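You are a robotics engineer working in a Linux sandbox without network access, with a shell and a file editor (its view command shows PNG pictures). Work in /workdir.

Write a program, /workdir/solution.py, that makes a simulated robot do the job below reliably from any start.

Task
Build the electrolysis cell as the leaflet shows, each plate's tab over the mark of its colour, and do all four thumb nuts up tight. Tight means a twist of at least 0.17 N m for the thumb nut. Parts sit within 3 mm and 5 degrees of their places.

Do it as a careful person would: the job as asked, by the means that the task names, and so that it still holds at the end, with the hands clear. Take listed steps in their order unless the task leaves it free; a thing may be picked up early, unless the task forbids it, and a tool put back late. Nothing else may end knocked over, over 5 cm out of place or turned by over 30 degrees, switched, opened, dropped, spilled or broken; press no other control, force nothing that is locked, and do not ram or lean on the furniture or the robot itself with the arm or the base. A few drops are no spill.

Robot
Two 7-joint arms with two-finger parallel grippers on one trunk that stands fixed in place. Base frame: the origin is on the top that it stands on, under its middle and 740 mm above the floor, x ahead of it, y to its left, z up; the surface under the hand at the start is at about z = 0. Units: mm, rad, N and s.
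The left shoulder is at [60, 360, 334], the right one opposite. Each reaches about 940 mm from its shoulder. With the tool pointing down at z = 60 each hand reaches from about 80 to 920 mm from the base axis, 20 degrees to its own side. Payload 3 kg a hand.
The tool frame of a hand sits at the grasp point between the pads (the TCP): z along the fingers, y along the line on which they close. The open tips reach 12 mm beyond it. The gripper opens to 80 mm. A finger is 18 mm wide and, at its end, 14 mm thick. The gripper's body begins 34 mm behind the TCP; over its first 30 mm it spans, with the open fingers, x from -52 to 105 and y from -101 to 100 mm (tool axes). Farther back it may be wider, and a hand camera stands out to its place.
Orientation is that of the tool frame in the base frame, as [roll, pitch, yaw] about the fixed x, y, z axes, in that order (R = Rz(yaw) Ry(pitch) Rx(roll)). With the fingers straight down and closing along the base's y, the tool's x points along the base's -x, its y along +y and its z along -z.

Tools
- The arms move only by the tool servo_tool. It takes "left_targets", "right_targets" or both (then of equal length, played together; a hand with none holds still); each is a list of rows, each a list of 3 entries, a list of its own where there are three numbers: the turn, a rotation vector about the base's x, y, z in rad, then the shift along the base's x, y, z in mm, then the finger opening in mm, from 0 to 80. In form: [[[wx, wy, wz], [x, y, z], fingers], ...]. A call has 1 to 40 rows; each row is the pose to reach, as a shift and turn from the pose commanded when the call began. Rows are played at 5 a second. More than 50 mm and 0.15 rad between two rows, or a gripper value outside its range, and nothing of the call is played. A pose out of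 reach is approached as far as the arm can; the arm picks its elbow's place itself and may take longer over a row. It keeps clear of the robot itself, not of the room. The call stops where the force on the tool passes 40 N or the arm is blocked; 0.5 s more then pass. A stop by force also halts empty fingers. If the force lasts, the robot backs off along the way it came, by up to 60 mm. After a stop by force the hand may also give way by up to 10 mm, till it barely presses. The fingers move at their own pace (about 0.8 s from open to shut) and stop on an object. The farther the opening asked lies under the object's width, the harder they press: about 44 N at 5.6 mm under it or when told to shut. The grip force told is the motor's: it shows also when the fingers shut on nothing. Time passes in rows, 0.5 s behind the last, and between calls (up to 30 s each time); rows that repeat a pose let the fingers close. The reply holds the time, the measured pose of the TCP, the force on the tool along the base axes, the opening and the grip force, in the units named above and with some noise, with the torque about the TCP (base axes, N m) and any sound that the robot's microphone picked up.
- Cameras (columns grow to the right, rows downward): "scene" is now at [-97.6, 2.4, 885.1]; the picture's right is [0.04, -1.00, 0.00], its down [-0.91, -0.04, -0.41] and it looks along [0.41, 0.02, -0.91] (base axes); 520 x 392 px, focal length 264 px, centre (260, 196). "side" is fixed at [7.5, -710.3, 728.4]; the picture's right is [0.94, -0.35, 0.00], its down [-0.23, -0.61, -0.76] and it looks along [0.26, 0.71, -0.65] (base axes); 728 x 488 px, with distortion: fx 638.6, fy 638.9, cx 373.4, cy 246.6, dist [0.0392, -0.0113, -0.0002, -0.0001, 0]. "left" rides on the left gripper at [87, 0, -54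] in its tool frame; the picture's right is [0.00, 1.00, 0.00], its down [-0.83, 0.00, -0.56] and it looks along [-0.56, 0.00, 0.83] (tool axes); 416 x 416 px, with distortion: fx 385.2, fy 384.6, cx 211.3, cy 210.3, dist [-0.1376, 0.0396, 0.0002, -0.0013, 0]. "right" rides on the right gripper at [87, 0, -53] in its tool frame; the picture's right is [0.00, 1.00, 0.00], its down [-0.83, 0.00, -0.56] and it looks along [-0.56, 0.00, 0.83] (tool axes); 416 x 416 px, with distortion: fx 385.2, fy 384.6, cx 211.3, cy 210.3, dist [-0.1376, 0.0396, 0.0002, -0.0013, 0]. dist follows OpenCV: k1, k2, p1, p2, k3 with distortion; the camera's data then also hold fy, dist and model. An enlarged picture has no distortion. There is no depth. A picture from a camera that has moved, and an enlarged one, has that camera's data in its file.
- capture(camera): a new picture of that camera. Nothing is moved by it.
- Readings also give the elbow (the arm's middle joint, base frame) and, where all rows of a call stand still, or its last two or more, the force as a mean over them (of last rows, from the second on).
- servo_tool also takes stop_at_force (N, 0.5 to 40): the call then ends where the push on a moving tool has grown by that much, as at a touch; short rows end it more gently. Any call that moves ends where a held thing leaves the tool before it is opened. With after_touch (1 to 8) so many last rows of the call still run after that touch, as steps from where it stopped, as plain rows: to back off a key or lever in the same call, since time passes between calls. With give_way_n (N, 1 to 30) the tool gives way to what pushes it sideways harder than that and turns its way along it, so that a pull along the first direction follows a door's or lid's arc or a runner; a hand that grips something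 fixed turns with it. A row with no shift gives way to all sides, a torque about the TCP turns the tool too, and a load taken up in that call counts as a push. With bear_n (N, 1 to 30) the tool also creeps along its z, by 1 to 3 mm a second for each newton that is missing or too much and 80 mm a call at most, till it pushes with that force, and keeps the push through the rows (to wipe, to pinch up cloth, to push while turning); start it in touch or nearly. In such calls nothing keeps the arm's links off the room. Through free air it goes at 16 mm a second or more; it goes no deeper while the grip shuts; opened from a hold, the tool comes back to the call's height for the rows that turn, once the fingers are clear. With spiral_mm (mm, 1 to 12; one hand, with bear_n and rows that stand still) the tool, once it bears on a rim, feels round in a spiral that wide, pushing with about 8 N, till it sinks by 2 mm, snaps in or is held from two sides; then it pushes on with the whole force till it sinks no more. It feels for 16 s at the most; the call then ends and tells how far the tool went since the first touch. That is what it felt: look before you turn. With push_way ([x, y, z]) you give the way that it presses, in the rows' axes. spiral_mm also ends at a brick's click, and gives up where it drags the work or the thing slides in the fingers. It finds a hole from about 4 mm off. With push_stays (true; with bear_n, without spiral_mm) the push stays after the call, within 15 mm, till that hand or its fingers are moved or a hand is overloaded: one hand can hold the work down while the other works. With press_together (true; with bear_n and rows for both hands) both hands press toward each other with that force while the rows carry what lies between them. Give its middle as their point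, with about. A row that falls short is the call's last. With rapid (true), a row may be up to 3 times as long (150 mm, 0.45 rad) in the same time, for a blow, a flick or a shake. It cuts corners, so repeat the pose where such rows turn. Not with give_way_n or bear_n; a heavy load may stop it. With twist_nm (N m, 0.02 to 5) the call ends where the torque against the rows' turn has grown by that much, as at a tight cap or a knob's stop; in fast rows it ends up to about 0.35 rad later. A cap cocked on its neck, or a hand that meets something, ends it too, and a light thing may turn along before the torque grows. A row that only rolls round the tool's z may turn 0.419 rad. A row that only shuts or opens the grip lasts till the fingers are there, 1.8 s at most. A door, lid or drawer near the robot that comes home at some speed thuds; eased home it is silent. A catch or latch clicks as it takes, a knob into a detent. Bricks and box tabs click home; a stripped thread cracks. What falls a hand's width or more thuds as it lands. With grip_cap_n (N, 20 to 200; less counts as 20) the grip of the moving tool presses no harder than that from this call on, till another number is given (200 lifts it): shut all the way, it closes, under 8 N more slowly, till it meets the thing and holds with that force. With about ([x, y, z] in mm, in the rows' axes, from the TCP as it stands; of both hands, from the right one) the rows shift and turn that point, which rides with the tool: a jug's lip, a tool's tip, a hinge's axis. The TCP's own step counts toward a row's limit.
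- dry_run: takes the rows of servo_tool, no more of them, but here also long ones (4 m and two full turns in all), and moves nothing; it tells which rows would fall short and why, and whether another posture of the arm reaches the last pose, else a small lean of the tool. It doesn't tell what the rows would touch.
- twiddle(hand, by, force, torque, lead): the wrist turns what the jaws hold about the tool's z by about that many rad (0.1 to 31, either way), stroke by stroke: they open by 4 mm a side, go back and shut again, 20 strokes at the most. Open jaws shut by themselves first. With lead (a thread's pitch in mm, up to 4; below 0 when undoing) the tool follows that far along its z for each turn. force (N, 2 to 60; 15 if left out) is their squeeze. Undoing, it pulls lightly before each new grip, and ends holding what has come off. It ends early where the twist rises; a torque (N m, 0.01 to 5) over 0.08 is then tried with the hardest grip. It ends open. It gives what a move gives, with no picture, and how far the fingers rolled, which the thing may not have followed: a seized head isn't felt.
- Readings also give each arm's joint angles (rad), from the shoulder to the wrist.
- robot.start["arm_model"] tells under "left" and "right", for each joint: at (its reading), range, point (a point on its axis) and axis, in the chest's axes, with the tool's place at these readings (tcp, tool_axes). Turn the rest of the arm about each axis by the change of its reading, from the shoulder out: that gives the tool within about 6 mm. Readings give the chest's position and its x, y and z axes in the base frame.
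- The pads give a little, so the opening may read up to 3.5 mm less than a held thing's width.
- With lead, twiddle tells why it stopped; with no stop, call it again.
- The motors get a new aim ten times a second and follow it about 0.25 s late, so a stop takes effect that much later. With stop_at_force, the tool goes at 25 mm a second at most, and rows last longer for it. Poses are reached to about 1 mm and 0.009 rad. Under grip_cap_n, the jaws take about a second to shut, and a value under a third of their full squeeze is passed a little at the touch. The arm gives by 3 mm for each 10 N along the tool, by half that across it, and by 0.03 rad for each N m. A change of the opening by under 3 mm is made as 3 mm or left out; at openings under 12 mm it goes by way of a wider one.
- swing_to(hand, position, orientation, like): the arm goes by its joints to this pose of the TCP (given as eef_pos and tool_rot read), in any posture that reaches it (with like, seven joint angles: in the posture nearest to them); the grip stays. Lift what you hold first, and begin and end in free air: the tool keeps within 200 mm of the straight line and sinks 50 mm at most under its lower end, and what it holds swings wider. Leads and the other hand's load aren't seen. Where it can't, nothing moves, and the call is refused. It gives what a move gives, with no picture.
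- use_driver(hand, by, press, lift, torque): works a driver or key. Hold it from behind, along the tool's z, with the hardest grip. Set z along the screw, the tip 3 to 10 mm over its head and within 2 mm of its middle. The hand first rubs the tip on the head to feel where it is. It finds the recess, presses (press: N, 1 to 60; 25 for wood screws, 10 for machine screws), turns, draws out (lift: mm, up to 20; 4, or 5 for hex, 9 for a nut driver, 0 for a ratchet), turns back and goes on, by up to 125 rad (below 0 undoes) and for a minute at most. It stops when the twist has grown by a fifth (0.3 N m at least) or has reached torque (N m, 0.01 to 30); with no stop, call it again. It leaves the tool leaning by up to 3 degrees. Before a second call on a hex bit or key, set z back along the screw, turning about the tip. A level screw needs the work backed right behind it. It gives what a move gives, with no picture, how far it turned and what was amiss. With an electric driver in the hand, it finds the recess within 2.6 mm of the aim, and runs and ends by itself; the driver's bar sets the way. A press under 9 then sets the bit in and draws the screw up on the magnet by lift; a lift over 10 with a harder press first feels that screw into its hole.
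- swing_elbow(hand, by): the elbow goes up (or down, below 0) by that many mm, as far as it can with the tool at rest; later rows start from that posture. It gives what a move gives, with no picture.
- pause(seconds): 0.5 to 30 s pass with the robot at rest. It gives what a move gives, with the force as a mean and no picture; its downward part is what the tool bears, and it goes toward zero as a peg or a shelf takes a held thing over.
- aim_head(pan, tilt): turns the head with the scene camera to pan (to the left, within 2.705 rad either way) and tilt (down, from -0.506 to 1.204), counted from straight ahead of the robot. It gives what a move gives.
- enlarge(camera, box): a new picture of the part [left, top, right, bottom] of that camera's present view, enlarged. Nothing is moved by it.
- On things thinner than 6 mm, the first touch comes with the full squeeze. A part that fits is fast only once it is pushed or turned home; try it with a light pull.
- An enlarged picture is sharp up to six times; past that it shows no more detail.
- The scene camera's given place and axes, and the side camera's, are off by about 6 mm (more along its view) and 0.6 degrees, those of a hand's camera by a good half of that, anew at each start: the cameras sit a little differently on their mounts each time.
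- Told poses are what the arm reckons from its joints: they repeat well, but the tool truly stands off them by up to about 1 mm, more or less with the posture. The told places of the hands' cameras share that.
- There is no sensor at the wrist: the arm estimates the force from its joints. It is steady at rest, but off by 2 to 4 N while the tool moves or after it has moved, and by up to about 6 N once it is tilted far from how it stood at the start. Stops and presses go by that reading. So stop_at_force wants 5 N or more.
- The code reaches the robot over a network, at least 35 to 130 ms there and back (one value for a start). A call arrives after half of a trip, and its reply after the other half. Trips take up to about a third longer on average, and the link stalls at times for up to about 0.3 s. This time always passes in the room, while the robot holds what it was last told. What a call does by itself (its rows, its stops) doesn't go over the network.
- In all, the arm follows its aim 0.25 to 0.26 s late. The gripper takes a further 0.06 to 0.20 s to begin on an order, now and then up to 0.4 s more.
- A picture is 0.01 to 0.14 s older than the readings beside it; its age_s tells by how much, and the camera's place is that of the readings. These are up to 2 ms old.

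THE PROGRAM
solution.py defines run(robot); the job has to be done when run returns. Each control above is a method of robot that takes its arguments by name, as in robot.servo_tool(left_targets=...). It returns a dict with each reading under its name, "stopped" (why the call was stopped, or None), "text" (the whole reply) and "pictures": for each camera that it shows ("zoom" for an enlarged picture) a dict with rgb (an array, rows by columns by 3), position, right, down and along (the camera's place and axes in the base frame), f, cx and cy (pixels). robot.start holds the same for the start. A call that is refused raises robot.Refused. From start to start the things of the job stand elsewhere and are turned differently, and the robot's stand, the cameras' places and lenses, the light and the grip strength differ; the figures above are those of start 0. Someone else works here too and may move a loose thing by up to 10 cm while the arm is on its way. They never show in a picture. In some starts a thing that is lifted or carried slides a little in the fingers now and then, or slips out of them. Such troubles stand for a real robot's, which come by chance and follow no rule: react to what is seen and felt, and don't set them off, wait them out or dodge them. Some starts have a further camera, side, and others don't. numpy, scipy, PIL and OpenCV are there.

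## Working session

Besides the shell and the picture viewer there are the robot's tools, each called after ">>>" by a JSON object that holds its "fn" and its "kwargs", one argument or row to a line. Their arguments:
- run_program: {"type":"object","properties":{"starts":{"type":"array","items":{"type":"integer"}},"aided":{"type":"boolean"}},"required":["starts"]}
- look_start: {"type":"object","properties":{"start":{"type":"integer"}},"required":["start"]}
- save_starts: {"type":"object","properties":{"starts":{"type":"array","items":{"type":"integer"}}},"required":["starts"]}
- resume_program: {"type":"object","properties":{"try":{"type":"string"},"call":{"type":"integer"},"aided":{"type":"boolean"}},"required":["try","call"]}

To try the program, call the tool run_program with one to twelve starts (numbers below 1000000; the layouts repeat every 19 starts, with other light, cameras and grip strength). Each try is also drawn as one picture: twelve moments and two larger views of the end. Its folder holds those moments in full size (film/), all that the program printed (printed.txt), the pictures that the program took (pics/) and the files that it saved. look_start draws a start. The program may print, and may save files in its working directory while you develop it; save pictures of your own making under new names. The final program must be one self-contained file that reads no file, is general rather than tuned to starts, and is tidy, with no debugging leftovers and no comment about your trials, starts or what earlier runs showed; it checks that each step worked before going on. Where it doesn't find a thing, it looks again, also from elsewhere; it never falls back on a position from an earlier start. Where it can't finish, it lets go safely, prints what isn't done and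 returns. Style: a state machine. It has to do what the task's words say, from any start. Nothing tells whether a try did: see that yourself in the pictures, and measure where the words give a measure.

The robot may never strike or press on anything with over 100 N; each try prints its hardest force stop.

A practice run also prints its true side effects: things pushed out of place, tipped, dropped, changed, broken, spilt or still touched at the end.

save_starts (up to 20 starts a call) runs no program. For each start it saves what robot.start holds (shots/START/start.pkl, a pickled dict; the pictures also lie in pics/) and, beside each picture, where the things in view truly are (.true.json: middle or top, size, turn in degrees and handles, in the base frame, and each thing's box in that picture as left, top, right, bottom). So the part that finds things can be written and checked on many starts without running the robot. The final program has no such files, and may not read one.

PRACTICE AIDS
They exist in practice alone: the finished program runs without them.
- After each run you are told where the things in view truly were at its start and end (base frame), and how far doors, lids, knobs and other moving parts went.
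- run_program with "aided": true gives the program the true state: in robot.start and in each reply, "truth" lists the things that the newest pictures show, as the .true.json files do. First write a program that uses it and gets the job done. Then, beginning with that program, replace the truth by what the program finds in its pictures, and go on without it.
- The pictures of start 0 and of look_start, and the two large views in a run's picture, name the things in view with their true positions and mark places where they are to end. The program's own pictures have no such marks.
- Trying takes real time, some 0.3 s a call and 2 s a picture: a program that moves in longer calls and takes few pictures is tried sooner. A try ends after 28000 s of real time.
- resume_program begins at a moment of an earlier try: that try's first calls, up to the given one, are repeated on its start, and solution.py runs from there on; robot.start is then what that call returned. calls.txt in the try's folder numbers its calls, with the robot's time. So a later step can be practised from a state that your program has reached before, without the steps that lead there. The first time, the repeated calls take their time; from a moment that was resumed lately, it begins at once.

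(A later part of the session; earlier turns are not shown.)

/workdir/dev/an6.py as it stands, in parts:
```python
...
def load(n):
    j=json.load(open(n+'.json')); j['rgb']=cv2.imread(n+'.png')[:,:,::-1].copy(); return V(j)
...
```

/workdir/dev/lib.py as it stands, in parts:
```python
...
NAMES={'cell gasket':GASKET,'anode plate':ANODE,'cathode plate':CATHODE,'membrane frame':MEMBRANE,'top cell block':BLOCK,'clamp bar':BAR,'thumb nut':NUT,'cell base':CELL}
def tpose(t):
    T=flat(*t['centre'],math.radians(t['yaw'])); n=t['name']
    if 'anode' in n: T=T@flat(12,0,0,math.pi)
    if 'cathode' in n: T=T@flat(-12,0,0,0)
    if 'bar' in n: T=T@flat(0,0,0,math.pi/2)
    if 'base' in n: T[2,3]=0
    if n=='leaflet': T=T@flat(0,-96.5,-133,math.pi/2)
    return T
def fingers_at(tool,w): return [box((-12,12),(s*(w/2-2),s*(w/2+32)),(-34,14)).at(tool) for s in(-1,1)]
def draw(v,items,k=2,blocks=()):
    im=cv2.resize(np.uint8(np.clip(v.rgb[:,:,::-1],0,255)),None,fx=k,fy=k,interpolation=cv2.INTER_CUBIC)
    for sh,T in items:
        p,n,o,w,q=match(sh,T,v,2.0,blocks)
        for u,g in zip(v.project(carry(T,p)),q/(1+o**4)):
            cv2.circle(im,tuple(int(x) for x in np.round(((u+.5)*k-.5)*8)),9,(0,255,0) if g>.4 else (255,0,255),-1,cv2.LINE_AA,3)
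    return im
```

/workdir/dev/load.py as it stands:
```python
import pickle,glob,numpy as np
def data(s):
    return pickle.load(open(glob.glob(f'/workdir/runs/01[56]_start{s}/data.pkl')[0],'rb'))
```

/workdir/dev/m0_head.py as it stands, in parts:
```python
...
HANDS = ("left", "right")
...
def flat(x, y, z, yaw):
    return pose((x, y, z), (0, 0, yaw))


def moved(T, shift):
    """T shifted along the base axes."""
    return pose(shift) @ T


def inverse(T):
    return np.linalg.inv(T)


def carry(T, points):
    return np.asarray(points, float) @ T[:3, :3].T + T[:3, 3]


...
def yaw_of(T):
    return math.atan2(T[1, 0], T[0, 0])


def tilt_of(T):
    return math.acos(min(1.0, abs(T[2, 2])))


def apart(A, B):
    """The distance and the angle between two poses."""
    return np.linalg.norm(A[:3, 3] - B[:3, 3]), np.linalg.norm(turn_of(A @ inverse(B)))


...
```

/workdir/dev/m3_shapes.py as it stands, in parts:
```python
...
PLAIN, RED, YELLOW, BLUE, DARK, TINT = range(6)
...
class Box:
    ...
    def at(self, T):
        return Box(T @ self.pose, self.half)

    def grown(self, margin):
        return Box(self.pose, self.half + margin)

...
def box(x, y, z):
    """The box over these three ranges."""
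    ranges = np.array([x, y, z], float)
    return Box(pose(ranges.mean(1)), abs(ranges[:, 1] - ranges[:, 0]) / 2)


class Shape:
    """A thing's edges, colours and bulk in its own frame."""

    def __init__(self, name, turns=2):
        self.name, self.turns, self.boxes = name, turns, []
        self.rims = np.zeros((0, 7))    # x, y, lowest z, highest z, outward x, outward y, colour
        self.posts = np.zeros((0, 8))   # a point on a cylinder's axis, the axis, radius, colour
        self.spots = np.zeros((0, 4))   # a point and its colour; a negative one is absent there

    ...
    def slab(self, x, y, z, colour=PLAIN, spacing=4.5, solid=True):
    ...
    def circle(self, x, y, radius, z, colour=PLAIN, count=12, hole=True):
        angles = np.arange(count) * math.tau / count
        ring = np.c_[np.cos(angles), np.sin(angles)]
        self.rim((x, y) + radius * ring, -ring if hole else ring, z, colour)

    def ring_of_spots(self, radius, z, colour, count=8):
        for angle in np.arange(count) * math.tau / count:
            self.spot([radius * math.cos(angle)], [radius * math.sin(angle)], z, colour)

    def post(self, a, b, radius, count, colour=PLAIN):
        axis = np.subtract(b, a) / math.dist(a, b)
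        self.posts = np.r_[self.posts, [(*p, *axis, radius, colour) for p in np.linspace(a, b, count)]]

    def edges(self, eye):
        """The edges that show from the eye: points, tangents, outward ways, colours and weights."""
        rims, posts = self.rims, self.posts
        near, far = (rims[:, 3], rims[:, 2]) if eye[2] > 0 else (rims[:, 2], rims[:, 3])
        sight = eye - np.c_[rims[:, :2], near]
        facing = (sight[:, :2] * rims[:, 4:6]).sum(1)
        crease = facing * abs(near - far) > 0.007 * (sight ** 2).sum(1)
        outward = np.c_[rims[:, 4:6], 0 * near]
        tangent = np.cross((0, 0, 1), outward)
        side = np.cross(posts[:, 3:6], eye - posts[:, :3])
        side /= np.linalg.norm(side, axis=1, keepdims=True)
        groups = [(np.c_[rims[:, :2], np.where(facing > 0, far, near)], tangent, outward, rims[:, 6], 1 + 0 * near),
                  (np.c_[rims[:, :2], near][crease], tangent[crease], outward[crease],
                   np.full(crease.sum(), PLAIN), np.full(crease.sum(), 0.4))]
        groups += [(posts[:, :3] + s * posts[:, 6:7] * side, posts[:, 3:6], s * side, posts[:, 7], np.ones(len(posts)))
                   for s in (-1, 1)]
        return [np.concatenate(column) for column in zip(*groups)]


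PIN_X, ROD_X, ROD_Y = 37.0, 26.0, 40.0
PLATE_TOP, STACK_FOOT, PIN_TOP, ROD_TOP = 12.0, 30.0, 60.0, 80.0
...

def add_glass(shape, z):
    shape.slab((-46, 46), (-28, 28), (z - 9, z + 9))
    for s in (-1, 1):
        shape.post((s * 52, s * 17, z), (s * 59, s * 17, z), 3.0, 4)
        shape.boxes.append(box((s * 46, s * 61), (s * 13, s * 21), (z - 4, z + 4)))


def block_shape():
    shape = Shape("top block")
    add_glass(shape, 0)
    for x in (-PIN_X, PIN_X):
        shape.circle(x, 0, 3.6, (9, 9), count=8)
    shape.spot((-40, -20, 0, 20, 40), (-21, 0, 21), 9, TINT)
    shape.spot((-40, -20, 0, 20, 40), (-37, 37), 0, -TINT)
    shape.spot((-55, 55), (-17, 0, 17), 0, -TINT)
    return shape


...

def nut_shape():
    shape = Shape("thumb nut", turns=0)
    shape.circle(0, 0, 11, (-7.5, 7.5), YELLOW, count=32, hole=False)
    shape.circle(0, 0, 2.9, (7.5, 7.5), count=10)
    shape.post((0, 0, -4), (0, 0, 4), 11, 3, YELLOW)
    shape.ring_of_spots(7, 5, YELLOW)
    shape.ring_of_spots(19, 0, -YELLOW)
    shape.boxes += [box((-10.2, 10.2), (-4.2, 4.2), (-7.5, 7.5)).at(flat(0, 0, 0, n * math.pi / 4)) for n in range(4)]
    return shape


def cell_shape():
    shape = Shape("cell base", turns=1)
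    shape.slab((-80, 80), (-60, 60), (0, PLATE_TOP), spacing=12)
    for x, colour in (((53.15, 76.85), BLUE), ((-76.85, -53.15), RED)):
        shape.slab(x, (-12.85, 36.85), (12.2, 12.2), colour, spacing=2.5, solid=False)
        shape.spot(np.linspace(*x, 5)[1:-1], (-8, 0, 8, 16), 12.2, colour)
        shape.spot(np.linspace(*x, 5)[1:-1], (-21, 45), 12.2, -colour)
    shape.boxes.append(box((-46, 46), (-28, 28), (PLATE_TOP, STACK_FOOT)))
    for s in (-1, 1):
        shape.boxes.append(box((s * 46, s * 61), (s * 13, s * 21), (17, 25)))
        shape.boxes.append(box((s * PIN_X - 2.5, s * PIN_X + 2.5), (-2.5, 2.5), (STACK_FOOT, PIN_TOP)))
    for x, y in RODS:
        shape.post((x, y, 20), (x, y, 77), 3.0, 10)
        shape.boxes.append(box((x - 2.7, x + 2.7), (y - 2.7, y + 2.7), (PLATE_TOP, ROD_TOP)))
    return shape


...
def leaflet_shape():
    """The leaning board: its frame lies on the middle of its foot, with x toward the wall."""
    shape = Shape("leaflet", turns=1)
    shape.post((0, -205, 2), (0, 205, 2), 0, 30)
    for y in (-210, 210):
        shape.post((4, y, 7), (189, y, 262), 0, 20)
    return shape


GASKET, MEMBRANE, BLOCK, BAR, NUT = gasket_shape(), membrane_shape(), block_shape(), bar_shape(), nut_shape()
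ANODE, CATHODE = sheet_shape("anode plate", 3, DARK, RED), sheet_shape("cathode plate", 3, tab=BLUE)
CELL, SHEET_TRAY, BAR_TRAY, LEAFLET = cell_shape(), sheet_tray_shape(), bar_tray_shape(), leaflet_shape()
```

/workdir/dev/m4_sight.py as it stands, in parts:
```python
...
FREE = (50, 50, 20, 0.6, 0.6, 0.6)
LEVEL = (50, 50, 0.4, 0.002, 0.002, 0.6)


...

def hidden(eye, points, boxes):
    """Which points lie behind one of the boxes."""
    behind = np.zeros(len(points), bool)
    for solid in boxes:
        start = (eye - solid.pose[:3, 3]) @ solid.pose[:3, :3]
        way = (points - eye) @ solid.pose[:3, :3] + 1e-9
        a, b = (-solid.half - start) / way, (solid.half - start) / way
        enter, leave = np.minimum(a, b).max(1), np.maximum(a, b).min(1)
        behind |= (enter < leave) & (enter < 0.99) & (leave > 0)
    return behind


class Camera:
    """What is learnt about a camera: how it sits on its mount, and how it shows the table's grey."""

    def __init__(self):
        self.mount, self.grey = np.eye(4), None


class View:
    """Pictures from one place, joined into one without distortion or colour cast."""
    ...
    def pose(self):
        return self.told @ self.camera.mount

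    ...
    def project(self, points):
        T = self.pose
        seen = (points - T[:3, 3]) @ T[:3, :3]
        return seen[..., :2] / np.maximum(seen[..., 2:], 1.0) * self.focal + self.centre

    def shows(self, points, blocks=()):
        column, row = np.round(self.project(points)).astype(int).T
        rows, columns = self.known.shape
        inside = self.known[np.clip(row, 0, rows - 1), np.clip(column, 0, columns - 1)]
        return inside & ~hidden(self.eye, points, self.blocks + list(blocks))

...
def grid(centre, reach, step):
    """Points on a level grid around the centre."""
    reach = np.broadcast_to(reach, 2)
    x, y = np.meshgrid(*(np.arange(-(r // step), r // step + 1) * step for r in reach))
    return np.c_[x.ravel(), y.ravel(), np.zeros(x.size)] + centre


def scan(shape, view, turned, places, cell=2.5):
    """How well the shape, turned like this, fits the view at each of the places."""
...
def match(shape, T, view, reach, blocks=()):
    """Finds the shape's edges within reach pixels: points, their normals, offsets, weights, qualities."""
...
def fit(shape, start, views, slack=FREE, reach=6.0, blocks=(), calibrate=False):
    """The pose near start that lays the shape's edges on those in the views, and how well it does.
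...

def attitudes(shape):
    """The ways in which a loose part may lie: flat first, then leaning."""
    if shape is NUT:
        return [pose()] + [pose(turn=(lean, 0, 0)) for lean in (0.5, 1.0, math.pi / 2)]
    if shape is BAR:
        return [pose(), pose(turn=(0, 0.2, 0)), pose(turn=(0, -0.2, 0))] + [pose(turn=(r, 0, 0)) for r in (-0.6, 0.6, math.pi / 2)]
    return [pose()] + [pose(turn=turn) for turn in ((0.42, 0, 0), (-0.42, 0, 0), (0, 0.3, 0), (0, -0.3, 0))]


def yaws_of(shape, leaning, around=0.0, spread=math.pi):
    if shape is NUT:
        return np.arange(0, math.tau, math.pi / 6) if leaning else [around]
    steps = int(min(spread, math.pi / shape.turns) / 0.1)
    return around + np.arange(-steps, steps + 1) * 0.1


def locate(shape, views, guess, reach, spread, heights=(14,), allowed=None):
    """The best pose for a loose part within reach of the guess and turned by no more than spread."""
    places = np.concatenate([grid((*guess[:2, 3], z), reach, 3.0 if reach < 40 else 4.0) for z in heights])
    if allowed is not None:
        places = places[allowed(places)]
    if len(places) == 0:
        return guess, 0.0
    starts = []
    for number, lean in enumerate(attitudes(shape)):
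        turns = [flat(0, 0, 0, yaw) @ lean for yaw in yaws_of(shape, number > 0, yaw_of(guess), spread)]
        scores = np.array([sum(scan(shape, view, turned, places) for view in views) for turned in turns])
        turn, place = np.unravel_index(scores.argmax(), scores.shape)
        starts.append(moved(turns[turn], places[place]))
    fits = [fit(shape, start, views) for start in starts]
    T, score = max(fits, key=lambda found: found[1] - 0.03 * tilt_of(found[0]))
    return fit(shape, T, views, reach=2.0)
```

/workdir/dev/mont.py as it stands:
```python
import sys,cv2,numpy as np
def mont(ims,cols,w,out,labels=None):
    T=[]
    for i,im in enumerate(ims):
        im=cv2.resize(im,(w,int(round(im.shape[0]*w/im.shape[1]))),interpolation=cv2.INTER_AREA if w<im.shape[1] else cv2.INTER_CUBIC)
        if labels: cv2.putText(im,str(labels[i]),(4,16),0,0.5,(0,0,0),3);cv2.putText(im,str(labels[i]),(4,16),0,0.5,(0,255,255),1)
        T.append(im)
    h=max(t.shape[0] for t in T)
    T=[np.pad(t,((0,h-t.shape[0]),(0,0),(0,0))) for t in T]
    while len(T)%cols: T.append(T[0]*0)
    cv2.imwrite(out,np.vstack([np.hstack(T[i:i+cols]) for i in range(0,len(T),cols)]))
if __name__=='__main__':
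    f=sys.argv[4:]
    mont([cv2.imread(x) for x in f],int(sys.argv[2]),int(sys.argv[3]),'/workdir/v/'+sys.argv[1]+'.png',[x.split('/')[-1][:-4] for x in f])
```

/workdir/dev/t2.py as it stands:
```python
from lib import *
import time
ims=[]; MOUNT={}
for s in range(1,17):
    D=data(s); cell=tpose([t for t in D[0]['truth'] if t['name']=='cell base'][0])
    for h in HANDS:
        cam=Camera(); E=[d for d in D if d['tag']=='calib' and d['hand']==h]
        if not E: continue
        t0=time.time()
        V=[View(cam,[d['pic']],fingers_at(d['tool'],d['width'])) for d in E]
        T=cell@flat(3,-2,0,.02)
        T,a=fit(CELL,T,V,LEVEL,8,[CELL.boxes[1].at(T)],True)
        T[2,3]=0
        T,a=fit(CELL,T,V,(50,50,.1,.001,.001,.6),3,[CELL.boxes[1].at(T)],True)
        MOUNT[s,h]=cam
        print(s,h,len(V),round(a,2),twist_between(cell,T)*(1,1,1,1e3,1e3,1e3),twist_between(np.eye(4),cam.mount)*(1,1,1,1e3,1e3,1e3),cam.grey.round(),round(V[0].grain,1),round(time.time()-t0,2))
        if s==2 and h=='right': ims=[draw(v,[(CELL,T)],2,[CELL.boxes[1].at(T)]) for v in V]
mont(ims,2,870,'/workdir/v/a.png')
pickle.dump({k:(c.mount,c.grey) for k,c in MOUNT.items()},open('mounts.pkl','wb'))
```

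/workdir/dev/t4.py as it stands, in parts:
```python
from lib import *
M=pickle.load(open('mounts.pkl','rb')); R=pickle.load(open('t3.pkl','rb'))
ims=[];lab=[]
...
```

View /workdir/v/a.png

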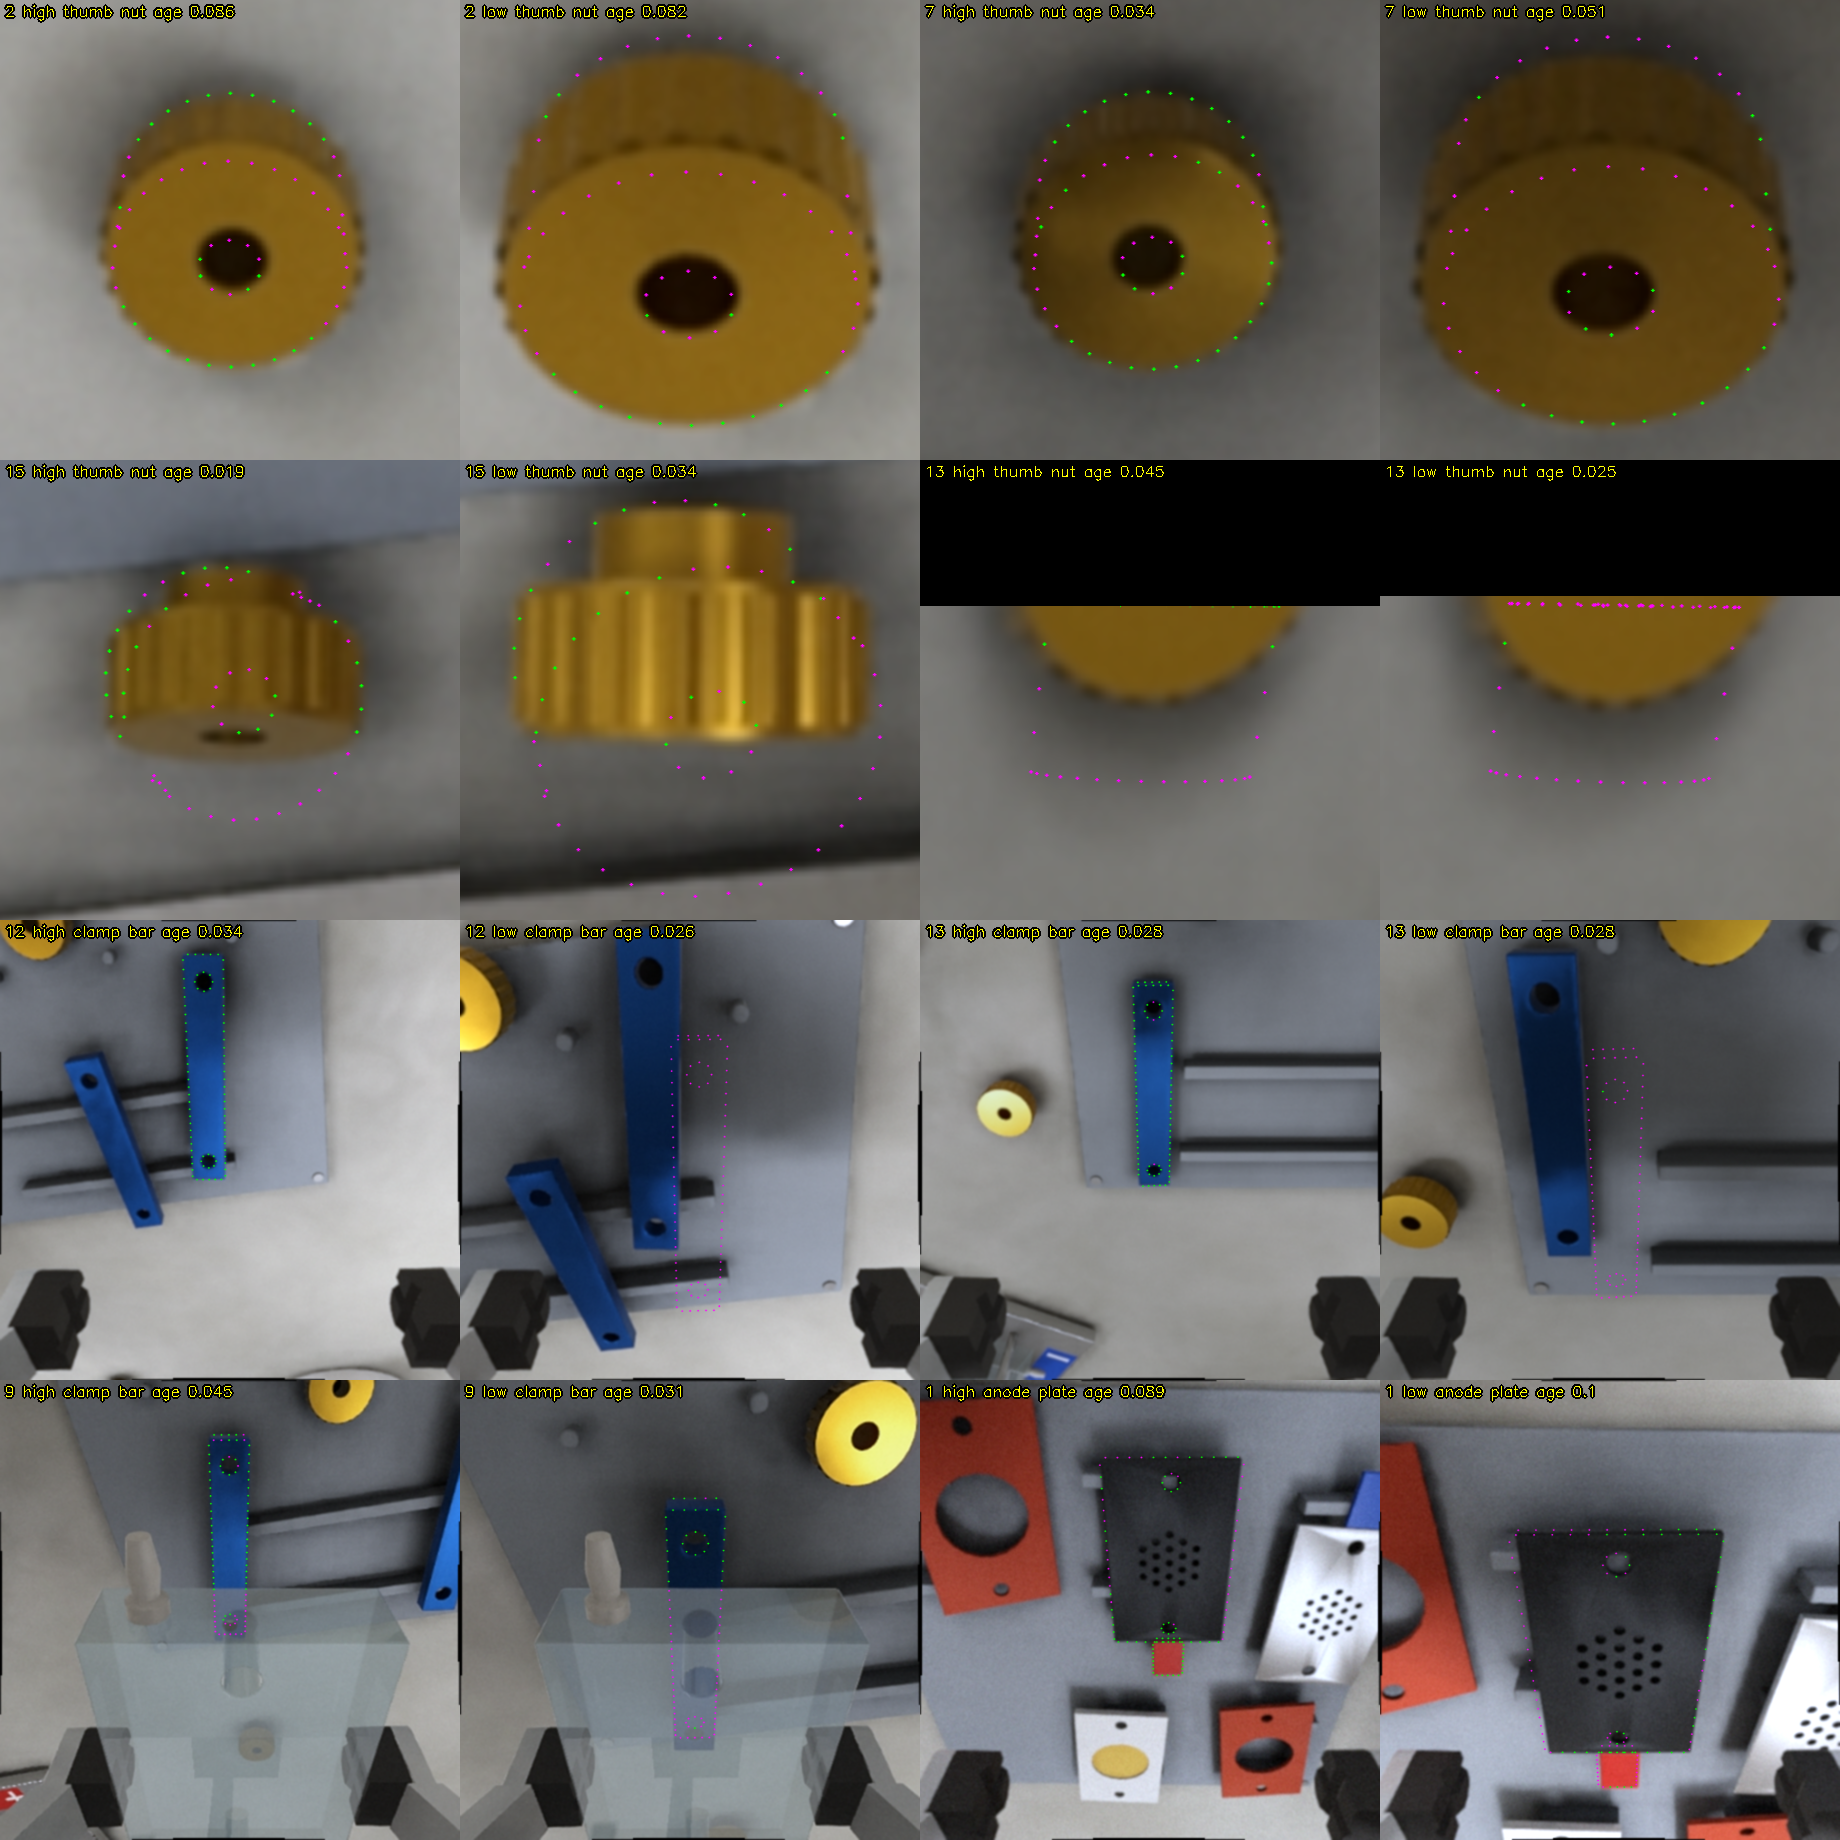

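```bash
cd /workdir/dev; python3 - <<'E'
import re
s=open('m3_shapes.py').read()
a=s.index('def nut_shape'); b=s.index('def cell_shape')
s=s[:a]+'''def nut_shape():
    """A knurled wheel on a collar."""
    shape = Shape("thumb nut", turns=0)
    shape.circle(0, 0, 11.9, (-2.5, 7.5), YELLOW, count=32, hole=False)
    shape.circle(0, 0, 6.5, (-7.5, -7.5), YELLOW, count=12, hole=False)
    shape.circle(0, 0, 3.4, (7.5, 7.5), count=12)
    shape.post((0, 0, -1), (0, 0, 6), 11.9, 3, YELLOW)
    shape.post((0, 0, -6), (0, 0, -4), 6.5, 2, YELLOW)
    shape.ring_of_spots(7.5, 5, YELLOW)
    shape.ring_of_spots(19, 2, -YELLOW)
    for yaw in np.arange(4) * math.pi / 4:
        shape.boxes += [box((-r, r), (-0.41 * r, 0.41 * r), z).at(flat(0, 0, 0, yaw))
                        for r, z in ((11, (-2.5, 7.5)), (6, (-7.5, -2.5)))]
    shape.covers = [solid.grown(-0.4) for solid in shape.boxes[::2]]
    return shape


'''+s[b:]
s=s.replace('''self.name, self.turns, self.boxes = name, turns, []''','''self.name, self.turns = name, turns
        self.boxes, self.covers = [], []    # its bulk, and what of it hides its own edges''')
s=s.replace('''        return [np.concatenate(column) for column in zip(*groups)]''','''        columns = [np.concatenate(column) for column in zip(*groups)]
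        shown = ~hidden(eye, columns[0], self.covers)
        return [column[shown] for column in columns]''')
s=s.replace('''    shape.boxes.append(box((-46, 46), (-28, 28), (PLATE_TOP, STACK_FOOT)))
''','''    shape.covers = [box((-46, 46), (-28, 28), (PLATE_TOP, STACK_FOOT))]
    shape.boxes += shape.covers
''')
t=open('m4_sight.py').read()
a=t.index('def hidden'); b=t.index('class Camera')
h=t[a:b]; t=t[:a]+t[b:]
h=h.replace('enter < 0.99','enter < 1')
s=s.replace('class Shape:',h+'class Shape:')
open('m3_shapes.py','w').write(s); open('m4_sight.py','w').write(t)
E
cat > t5.py <<'E'
from lib import *
import collections
M=pickle.load(open('mounts.pkl','rb')); R=pickle.load(open('t3.pkl','rb'))
G=collections.defaultdict(list)
def gather(sh,T,v,tag,reach=3):
    p,n,o,w,q=match(sh,T,v,reach)
    P,tn,out,col,ww=sh.edges(carry(inverse(T),v.eye)); k=v.shows(carry(T,P)); out=out[k]
    s=((v.project(carry(T,p+.1*out))-v.project(carry(T,p)))*n).sum(1)*10
    for pi,oi,wi,qi,si,ou in zip(p,o,w,q,s,out):
        if qi>.4 and si>.8: G[sh.name,tag(pi,ou),round(pi[2],1) if sh is not CELL or pi[2]<13 else 50,wi].append(oi/si)
def sheettag(p,o):
    if math.hypot(abs(p[0])-37,p[1])<4 : return 'hole'
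    if math.hypot(*p[:2])<20: return 'window'
    if abs(p[0])>46.1: return 'tab '+('end' if abs(o[0])>.9 else 'side')
    return 'end' if abs(o[0])>.9 else 'side'
def bartag(p,o): return 'hole' if math.hypot(abs(p[0])-40,p[1])<4 else 'end' if abs(o[0])>.9 else 'side'
def celltag(p,o): return 'rod' if p[2]>13 else ('mark' if p[2]>12.1 else 'plate')+(' %+d%+d'%(round(o[0]),round(o[1])))+(('B' if p[0]>0 else 'R') if p[2]>12.1 else '')
for s in range(1,17):
    D=data(s)
    def mk(d):
        c=Camera(); c.mount,c.grey=M[s,d['hand']]; return View(c,[d['pic']],fingers_at(d['tool'],d['width']))
    cell=tpose([t for t in D[0]['truth'] if t['name']=='cell base'][0])
    for h in HANDS:
        V=[mk(d) for d in D if d['tag']=='calib' and d['hand']==h]; T,a=fit(CELL,cell,V,LEVEL,2)
        for v in V: gather(CELL,T,v,celltag)
    for r in R:
        if r['s']!=s or r['n']<2 or r['tt']: continue
        V=[mk(d) for d in D[r['i']:r['i']+2]]; sh=NAMES[D[r['i']]['part']['name']]
        if sh is NUT:
            T=r['G'].copy(); T[2,3]-=1.0; T,a=fit(sh,T,V,(50,50,1,.001,.001,.1),3); G['nutz',0,0,0].append(T[2,3]-r['G'][2,3]+.5); G['nuta',0,0,0].append(a)
        else: T=r['T']
        gather(sh,T,V[1],bartag if sh is BAR else (lambda p,o:round(math.hypot(*p[:2]),1)) if sh is NUT else sheettag)
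for k in sorted(G,key=str):
    if len(G[k])>40: print(*k,len(G[k]),np.percentile(G[k],(25,50,75)))
E
python3 t5.py
```

```text
anode plate end -1.5 1.0 178 [-0.35 -0.16 -0.03]
anode plate end 1.5 0.4 241 [-0.03  0.07  0.23]
anode plate end 1.5 1.0 211 [-0.11  0.03  0.13]
anode plate hole 1.5 1.0 248 [-0.2  -0.03  0.18]
anode plate side 1.5 1.0 608 [-0.05 -0.01  0.04]
anode plate tab end 1.5 1.0 60 [-0.09  0.05  0.19]
anode plate tab side 1.5 1.0 256 [-0.12 -0.04  0.02]
cathode plate end -1.5 1.0 117 [-0.08 -0.02  0.04]
cathode plate end 1.5 0.4 154 [0.   0.06 0.13]
cathode plate end 1.5 1.0 190 [-0.12 -0.    0.1 ]
cathode plate hole 1.5 1.0 205 [-0.25 -0.05  0.09]
cathode plate side 1.5 1.0 520 [-0.09  0.    0.15]
cathode plate tab end -1.5 1.0 58 [-0.06  0.03  0.19]
cathode plate tab side 1.5 1.0 201 [-0.07  0.04  0.17]
cell base mark +0+1B 12.2 1.0 1077 [-0.04  0.03  0.13]
cell base mark +0+1R 12.2 1.0 988 [-0.08  0.02  0.12]
cell base mark +0-1B 12.2 1.0 942 [-0.08  0.02  0.12]
cell base mark +0-1R 12.2 1.0 1021 [-0.12 -0.    0.1 ]
cell base mark +1+0B 12.2 1.0 2365 [-0.03  0.05  0.17]
cell base mark +1+0R 12.2 1.0 1849 [-0.14 -0.04  0.03]
cell base mark -1+0B 12.2 1.0 1158 [-0.09  0.    0.08]
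cell base mark -1+0R 12.2 1.0 2455 [-0.06  0.03  0.11]
cell base plate +0+1 0.0 1.0 476 [-1.15 -0.69 -0.36]
cell base plate +0+1 12.0 0.4 324 [-0.59 -0.28  0.01]
cell base plate +0+1 12.0 1.0 1014 [-1.29 -0.96 -0.43]
cell base plate +0-1 0.0 1.0 328 [-0.97 -0.52 -0.17]
cell base plate +0-1 12.0 0.4 162 [-0.64 -0.22  0.12]
cell base plate +0-1 12.0 1.0 1222 [-1.29 -0.96 -0.3 ]
cell base plate +1+0 0.0 1.0 157 [-1.18 -0.8  -0.16]
cell base plate +1+0 12.0 0.4 75 [-0.5  -0.35 -0.02]
cell base plate +1+0 12.0 1.0 969 [-1.32 -0.86 -0.35]
cell base plate -1+0 0.0 1.0 331 [-1.2  -0.64 -0.24]
cell base plate -1+0 12.0 0.4 187 [-0.88 -0.57 -0.22]
cell base plate -1+0 12.0 1.0 776 [-1.18 -0.88 -0.37]
cell base rod 50 1.0 10171 [-0.33 -0.11  0.03]
clamp bar end -4.0 1.0 125 [-0.24 -0.13 -0.03]
clamp bar end 4.0 0.4 125 [-0.1   0.01  0.04]
clamp bar end 4.0 1.0 120 [-0.15 -0.03  0.07]
clamp bar hole 4.0 1.0 395 [-0.09  0.    0.14]
clamp bar side 4.0 1.0 1406 [-0.1  -0.02  0.06]
gasket end -1.5 1.0 168 [-0.13 -0.07 -0.02]
gasket end 1.5 0.4 153 [0.05 0.1  0.14]
gasket end 1.5 1.0 168 [-0.07  0.    0.06]
gasket hole 1.5 1.0 224 [-0.1  -0.02  0.06]
gasket side 1.5 1.0 560 [-0.05 -0.    0.04]
gasket window -1.5 1.0 197 [-0.39 -0.3  -0.19]
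gasket window 1.5 0.4 154 [-0.09 -0.01  0.06]
gasket window 1.5 1.0 170 [-0.07 -0.02  0.04]
membrane frame end -2.0 1.0 156 [-0.06  0.01  0.08]
membrane frame end 2.0 0.4 149 [0.11 0.18 0.28]
membrane frame end 2.0 1.0 156 [-0.07  0.    0.07]
membrane frame hole 2.0 1.0 208 [-0.05  0.07  0.2 ]
membrane frame side 2.0 1.0 520 [-0.09 -0.03  0.02]
membrane frame window 1.2 1.0 364 [-0.18  0.19  0.46]
nuta 0 0 0 57 [0.72 0.77 0.79]
nutz 0 0 0 57 [-0.25  0.02  0.25]
thumb nut 11.9 -1.0 1.0 111 [0.35 0.5  0.61]
thumb nut 11.9 -2.5 1.0 819 [-0.15 -0.03  0.11]
thumb nut 11.9 2.5 1.0 111 [-0.2  -0.04  0.42]
thumb nut 11.9 6.0 1.0 111 [0.   0.12 0.41]
thumb nut 11.9 7.5 0.4 719 [-0.19 -0.09  0.  ]
thumb nut 11.9 7.5 1.0 951 [-0.05  0.    0.08]
thumb nut 3.4 7.5 1.0 664 [0.15 0.24 0.34]
top block end -9.0 1.0 116 [-0.09  0.04  0.19]
top block end 9.0 0.4 120 [-0.32 -0.26 -0.16]
top block end 9.0 1.0 118 [-0.01  0.13  0.3 ]
top block hole 9.0 1.0 160 [-0.24 -0.04  0.09]
top block side 9.0 1.0 396 [-0.15 -0.01  0.06]
```

```bash
cd /workdir/dev; python3 - <<'E'
s=open('m3_shapes.py').read()
s=s.replace("shape.circle(0, 0, 3.4, (7.5, 7.5), count=12)","shape.circle(0, 0, 3.2, (7.5, 7.5), count=12)").replace("(0, 0, 6), 11.9, 3, YELLOW)","(0, 0, 6), 12.1, 3, YELLOW)")
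s=s.replace("shape.slab((-80, 80), (-60, 60), (0, PLATE_TOP), spacing=12)","shape.slab((-79.3, 79.3), (-59.3, 59.3), (0, PLATE_TOP), spacing=12)").replace("(x, y, 77), 3.0, 10)","(x, y, 77), 2.9, 10)")
s=s.replace('''def add_glass(shape, z):
    shape.slab((-46, 46), (-28, 28), (z - 9, z + 9))
    for s in (-1, 1):
        shape.post((s * 52, s * 17, z), (s * 59, s * 17, z), 3.0, 4)
        shape.boxes.append(box((s * 46, s * 61), (s * 13, s * 21), (z - 4, z + 4)))


def block_shape():
    shape = Shape("top block")
    add_glass(shape, 0)
    for x in (-PIN_X, PIN_X):
        shape.circle(x, 0, 3.6, (9, 9), count=8)
''','''def block_shape():
    shape = Shape("top block")
    shape.slab((-46, 46), (-28, 28), (-9, 9))
    for s in (-1, 1):
        shape.circle(s * PIN_X, 0, 3.6, (9, 9), count=8)
        shape.post((s * 52, s * 17, 0), (s * 59, s * 17, 0), 3.0, 4)
        shape.boxes.append(box((s * 46, s * 61), (s * 13, s * 21), (-4, 4)))
''')
s=s.replace('''        shape.post((4, y, 7), (189, y, 262), 0, 20)
''','''        shape.post((4, y, 7), (189, y, 262), 0, 20)
    shape.boxes = [Box(pose((97, 0, 132), (0, -math.atan2(265, 193), 0)), np.array([165.0, 211, 2]))]
''')
open('m3_shapes.py','w').write(s)
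t=open('m4_sight.py').read()
a=t.index('def attitudes')
t=t[:a]+'''def attitudes(shape):
    """The ways in which a thing may lie: flat first, then leaning."""
    if shape is NUT:
        turns = [(lean, 0, 0) for lean in (0.35, 0.84, math.pi / 2, math.pi)]
    elif shape is BAR:
        turns = [(0, 0.2, 0), (0, -0.2, 0), (0.6, 0, 0), (-0.6, 0, 0), (math.pi / 2, 0, 0)]
    elif shape in FIXTURES:
        turns = []
    else:
        turns = [(0.42, 0, 0), (-0.42, 0, 0), (0, 0.3, 0), (0, -0.3, 0)]
    return [pose()] + [pose(turn=turn) for turn in turns]


def yaws_of(shape, around, spread, step):
    if not shape.turns:
        return np.array([around])
    count = int(min(spread, math.pi / shape.turns) / step)
    return around + np.arange(-count, count + 1) * step


def locate(shape, views, guess, reach, spread, heights=None):
    """The best pose within reach of the guess, turned from it by no more than spread, and its score."""
    places = np.concatenate([grid((*guess[:2, 3], z), reach, 3.0 if reach < 40 else 4.0)
                             for z in heights or [guess[2, 3]]])
    slack = STANDING if shape in FIXTURES else FREE
    fits = []
    for lean in attitudes(shape):
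        yaws = yaws_of(shape, yaw_of(guess), spread, 0.03 if shape in FIXTURES else 0.1)
        if shape is NUT and tilt_of(lean) > 0.1:
            yaws = np.arange(12) * math.tau / 12
        turns = [flat(0, 0, 0, yaw) @ lean for yaw in yaws]
        scores = np.array([sum(scan(shape, view, turned, places) for view in views) for turned in turns])
        turn, place = np.unravel_index(scores.argmax(), scores.shape)
        fits.append(fit(shape, moved(turns[turn], places[place]), views, slack))
    T, _ = max(fits, key=lambda found: found[1] - 0.02 * (1 - found[0][2, 2]) - 0.03 * tilt_of(found[0]))
    return fit(shape, T, views, slack, reach=2.0)


def search(shape, view, places, count, spread=math.pi):
    """Poses and scores of the likeliest things of this shape among the places, the best first."""
    yaws = yaws_of(shape, 0.0, spread, 0.2 if spread > 1 else 0.04)
    strips = np.array_split(places, 1 + len(places) // 2500)
    scores = np.array([np.concatenate([scan(shape, view, flat(0, 0, 0, yaw), strip, 3.5) for strip in strips])
                       for yaw in yaws])
    best, found = scores.max(0), []
    for _ in range(count):
        place = best.argmax()
        found.append(locate(shape, [view], flat(*places[place], yaws[scores[:, place].argmax()]), 12, min(0.3, spread / 4)))
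        best[np.linalg.norm(places - places[place], axis=1) < 22] = 0
    found.sort(key=lambda entry: -entry[1])
    return [entry for n, entry in enumerate(found) if all(apart(entry[0], T)[0] > 12 for T, _ in found[:n])]
'''
t=t.replace("LEVEL = (50, 50, 0.4, 0.002, 0.002, 0.6)\n","STANDING = (50, 50, 4, 0.004, 0.004, 0.6)\nLEVEL = (50, 50, 0.1, 0.001, 0.001, 0.6)\nFIXTURES = (CELL, SHEET_TRAY, BAR_TRAY, LEAFLET)\n")
open('m4_sight.py','w').write(t)
E
python3 t2.py >/dev/null
cat > t6.py <<'E'
from lib import *
import time
ims=[];OUT={}
for s in [int(a) for a in sys.argv[1:]] or range(1,17):
    D=data(s); t0=time.time(); cam=Camera(); v=View(cam,[d['pic'] for d in D[1:7]],focal=950)
    truth=D[0]['truth']; items=[]; line=f'{s}:'
    def rep(sh,F,n):
        global line
        G=[tpose(t) for t in truth if NAMES.get(t['name'],LEAFLET) is sh]
        line+=f' |{sh.name[:5]}'
        for k,(T,a) in enumerate(F[:n+1]):
            e=min([np.linalg.norm((T-g)[:2,3]) for g in G]) if G else 0
            line+=(' (%.2f)'%a if k>=n else ' %.2f/%.0f'%(a,e)+('!!!' if e>22 else ''))
            if k<n: items.append((sh,T))
        OUT[s,sh.name]=F[:n]
    F=search(LEAFLET,v,grid((520,0,0),(130,250),6),2,.2); rep(LEAFLET,F,1); L=F[0][0]
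    v.blocks=[LEAFLET.boxes[0].at(L)]; v.layers={}
    P=lambda z,st=7:grid((370,0,z),(350,600),st)
    F=search(CELL,v,P(0),2); rep(CELL,F,1); C=F[0][0]
    for sh in(SHEET_TRAY,BAR_TRAY): rep(sh,search(sh,v,P(0),2,.2),1)
    for sh,n in((GASKET,2),(ANODE,1),(CATHODE,1),(MEMBRANE,1),(BAR,2),(NUT,4),(BLOCK,1)):
        p=P(12,5 if sh in(NUT,BAR) else 7); p=p[np.linalg.norm((p-C[:3,3])[:,:2],axis=1)>50]
        rep(sh,search(sh,v,p,n+2),n)
    print(line,'t',round(time.time()-t0,1),flush=True)
    ims.append(draw(v,items,1))
pickle.dump(OUT,open('t6.pkl','wb'))
mont(ims[:2],1,1700,'/workdir/v/a.png')
E
python3 t6.py
```

```text
1: |leafl 0.69/8 |cell  0.83/4 (0.25) |sheet 0.66/0 |bar t 0.82/0 (0.36) |gaske 0.87/5 0.80/12 (0.15) |anode 0.82/6 |catho 0.87/7 (0.38) |membr 0.86/12 (0.32) |clamp 0.85/23!!! 0.82/16 (0.68) |thumb 0.80/5 0.79/5 0.79/4 0.78/6 (0.28) |top b 0.54/4 (0.53) t 5.2
2: |leafl 0.61/2 (0.43) |cell  0.71/3 (0.23) |sheet 0.65/0 (0.37) |bar t 0.78/0 (0.38) |gaske 0.86/1 0.82/5 (0.14) |anode 0.78/1 (0.27) |catho 0.86/3 (0.41) |membr 0.84/10 (0.30) |clamp 0.81/18 0.73/41!!! (0.58) |thumb 0.80/3 0.79/2 0.79/3 0.78/5 (0.33) |top b 0.60/6 (0.51) t 4.8
3: |leafl 0.71/13 (0.59) |cell  0.82/14 (0.26) |sheet 0.74/0 (0.35) |bar t 0.80/0 (0.50) |gaske 0.82/14 0.82/9 (0.14) |anode 0.83/14 (0.30) |catho 0.88/12 (0.44) |membr 0.82/9 (0.30) |clamp 0.84/7 0.81/8 (0.68) |thumb 0.80/17 0.80/12 0.79/16 0.78/15 (0.26) |top b 0.68/11 (0.52) t 4.8
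4: |leafl 0.69/19 |cell  0.81/9 (0.15) |sheet 0.48/0 (0.26) |bar t 0.57/0 (0.44) |gaske 0.81/10 0.81/3 (0.14) |anode 0.82/5 (0.22) |catho 0.81/5 (0.42) |membr 0.84/12 (0.29) |clamp 0.83/4 0.78/8 (0.74) |thumb 0.79/10 0.78/10 0.77/3 0.76/15 (0.37) |top b 0.69/7 (0.49) t 5.0
5: |leafl 0.71/17 (0.58) |cell  0.80/8 (0.40) |sheet 0.44/0 (0.26) |bar t 0.77/0 (0.42) |gaske 0.80/13 0.72/13 (0.15) |anode 0.84/9 (0.24) |catho 0.86/10 (0.51) |membr 0.84/11 (0.44) |clamp 0.80/15 0.78/18 (0.63) |thumb 0.80/12 0.80/8 0.79/7 0.77/7 (0.28) |top b 0.62/9 (0.52) t 5.0
6: |leafl 0.64/14 (0.64) |cell  0.75/1 |sheet 0.58/0 (0.25) |bar t 0.80/0 (0.50) |gaske 0.82/10 0.82/2 (0.15) |anode 0.85/2 |catho 0.87/5 (0.49) |membr 0.87/5 (0.37) |clamp 0.82/17 0.80/9 (0.69) |thumb 0.80/3 0.80/3 0.79/3 0.79/3 (0.24) |top b 0.64/0 (0.49) t 5.0
7: |leafl 0.72/8 |cell  0.76/7 (0.17) |sheet 0.59/0 (0.27) |bar t 0.79/0 (0.46) |gaske 0.81/5 0.76/7 (0.15) |anode 0.84/6 |catho 0.86/5 (0.36) |membr 0.88/8 (0.25) |clamp 0.82/8 0.75/4 |thumb 0.80/5 0.79/7 0.78/10 0.73/2 (0.29) |top b 0.54/3 (0.52) t 5.2
8: |leafl 0.70/5 (0.45) |cell  0.83/3 (0.24) |sheet 0.64/0 (0.37) |bar t 0.86/0 (0.40) |gaske 0.82/7 0.82/13 (0.15) |anode 0.84/4 (0.39) |catho 0.87/4 (0.46) |membr 0.89/5 (0.25) |clamp 0.86/8 0.83/10 |thumb 0.80/3 0.79/3 0.78/1 0.78/4 (0.38) |top b 0.63/2 (0.52) t 5.2
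9: |leafl 0.72/10 (0.48) |cell  0.84/2 |sheet 0.66/0 (0.38) |bar t 0.76/0 (0.52) |gaske 0.83/5 0.79/12 (0.15) |anode 0.84/5 (0.27) |catho 0.79/10 (0.49) |membr 0.82/19 (0.33) |clamp 0.83/14 0.83/16 |thumb 0.80/1 0.80/2 0.78/2 0.77/1 (0.37) |top b 0.64/6 (0.51) t 5.0
10: |leafl 0.70/7 (0.56) |cell  0.82/2 (0.31) |sheet 0.60/0 (0.29) |bar t 0.80/0 (0.43) |gaske 0.81/6 0.81/6 (0.15) |anode 0.81/3 |catho 0.87/5 (0.46) |membr 0.88/12 (0.31) |clamp 0.85/12 0.81/17 (0.59) |thumb 0.80/2 0.80/5 0.80/5 0.79/3 (0.30) |top b 0.63/4 (0.53) t 5.3
11: |leafl 0.66/5 |cell  0.83/8 (0.14) |sheet 0.68/0 (0.28) |bar t 0.84/0 |gaske 0.83/14 0.83/7 (0.14) |anode 0.78/10 (0.66) |catho 0.87/7 (0.46) |membr 0.83/21 (0.29) |clamp 0.81/11 0.80/33!!! (0.70) |thumb 0.80/14 0.79/11 0.79/9 0.78/14 (0.33) |top b 0.60/9 (0.51) t 5.4
12: |leafl 0.63/10 |cell  0.81/6 (0.36) |sheet 0.61/0 (0.36) |bar t 0.78/0 (0.41) |gaske 0.83/2 0.81/4 (0.14) |anode 0.80/4 (0.21) |catho 0.85/5 (0.41) |membr 0.86/2 (0.26) |clamp 0.82/16 0.78/13 (0.55) |thumb 0.79/4 0.78/5 0.78/5 0.77/7 (0.31) |top b 0.59/5 (0.52) t 5.3
13: |leafl 0.66/18 (0.44) |cell  0.80/4 (0.27) |sheet 0.63/0 (0.26) |bar t 0.82/0 (0.42) |gaske 0.80/14 0.79/12 (0.15) |anode 0.81/6 (0.28) |catho 0.86/10 (0.41) |membr 0.87/13 (0.34) |clamp 0.84/11 0.83/16 |thumb 0.79/2 0.79/3 0.79/2 0.79/7 (0.38) |top b 0.66/1 (0.52) t 4.6
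14: |leafl 0.76/7 |cell  0.74/2 (0.44) |sheet 0.71/0 (0.28) |bar t 0.81/0 |gaske 0.86/4 0.81/10 (0.15) |anode 0.82/5 (0.45) |catho 0.83/8 (0.46) |membr 0.84/15 (0.28) |clamp 0.85/17 0.77/13 (0.69) |thumb 0.80/5 0.80/4 0.80/2 0.79/3 (0.35) |top b 0.62/4 (0.55) t 4.8
15: |leafl 0.66/16 |cell  0.76/8 (0.25) |sheet 0.64/0 |bar t 0.80/0 (0.53) |gaske 0.80/14 0.76/19 (0.15) |anode 0.82/11 (0.29) |catho 0.85/13 (0.40) |membr 0.88/13 (0.28) |clamp 0.83/14 0.76/21 (0.59) |thumb 0.79/10 0.78/10 0.78/10 0.50/14 (0.32) |top b 0.61/10 (0.51) t 4.8
16: |leafl 0.69/16 (0.45) |cell  0.80/11 |sheet 0.64/0 |bar t 0.81/0 (0.40) |gaske 0.86/12 0.81/8 (0.14) |anode 0.83/9 |catho 0.83/9 (0.43) |membr 0.84/15 (0.34) |clamp 0.79/8 0.77/8 (0.59) |thumb 0.79/7 0.79/8 0.77/8 0.77/7 (0.34) |top b 0.62/5 (0.46) t 5.0
```

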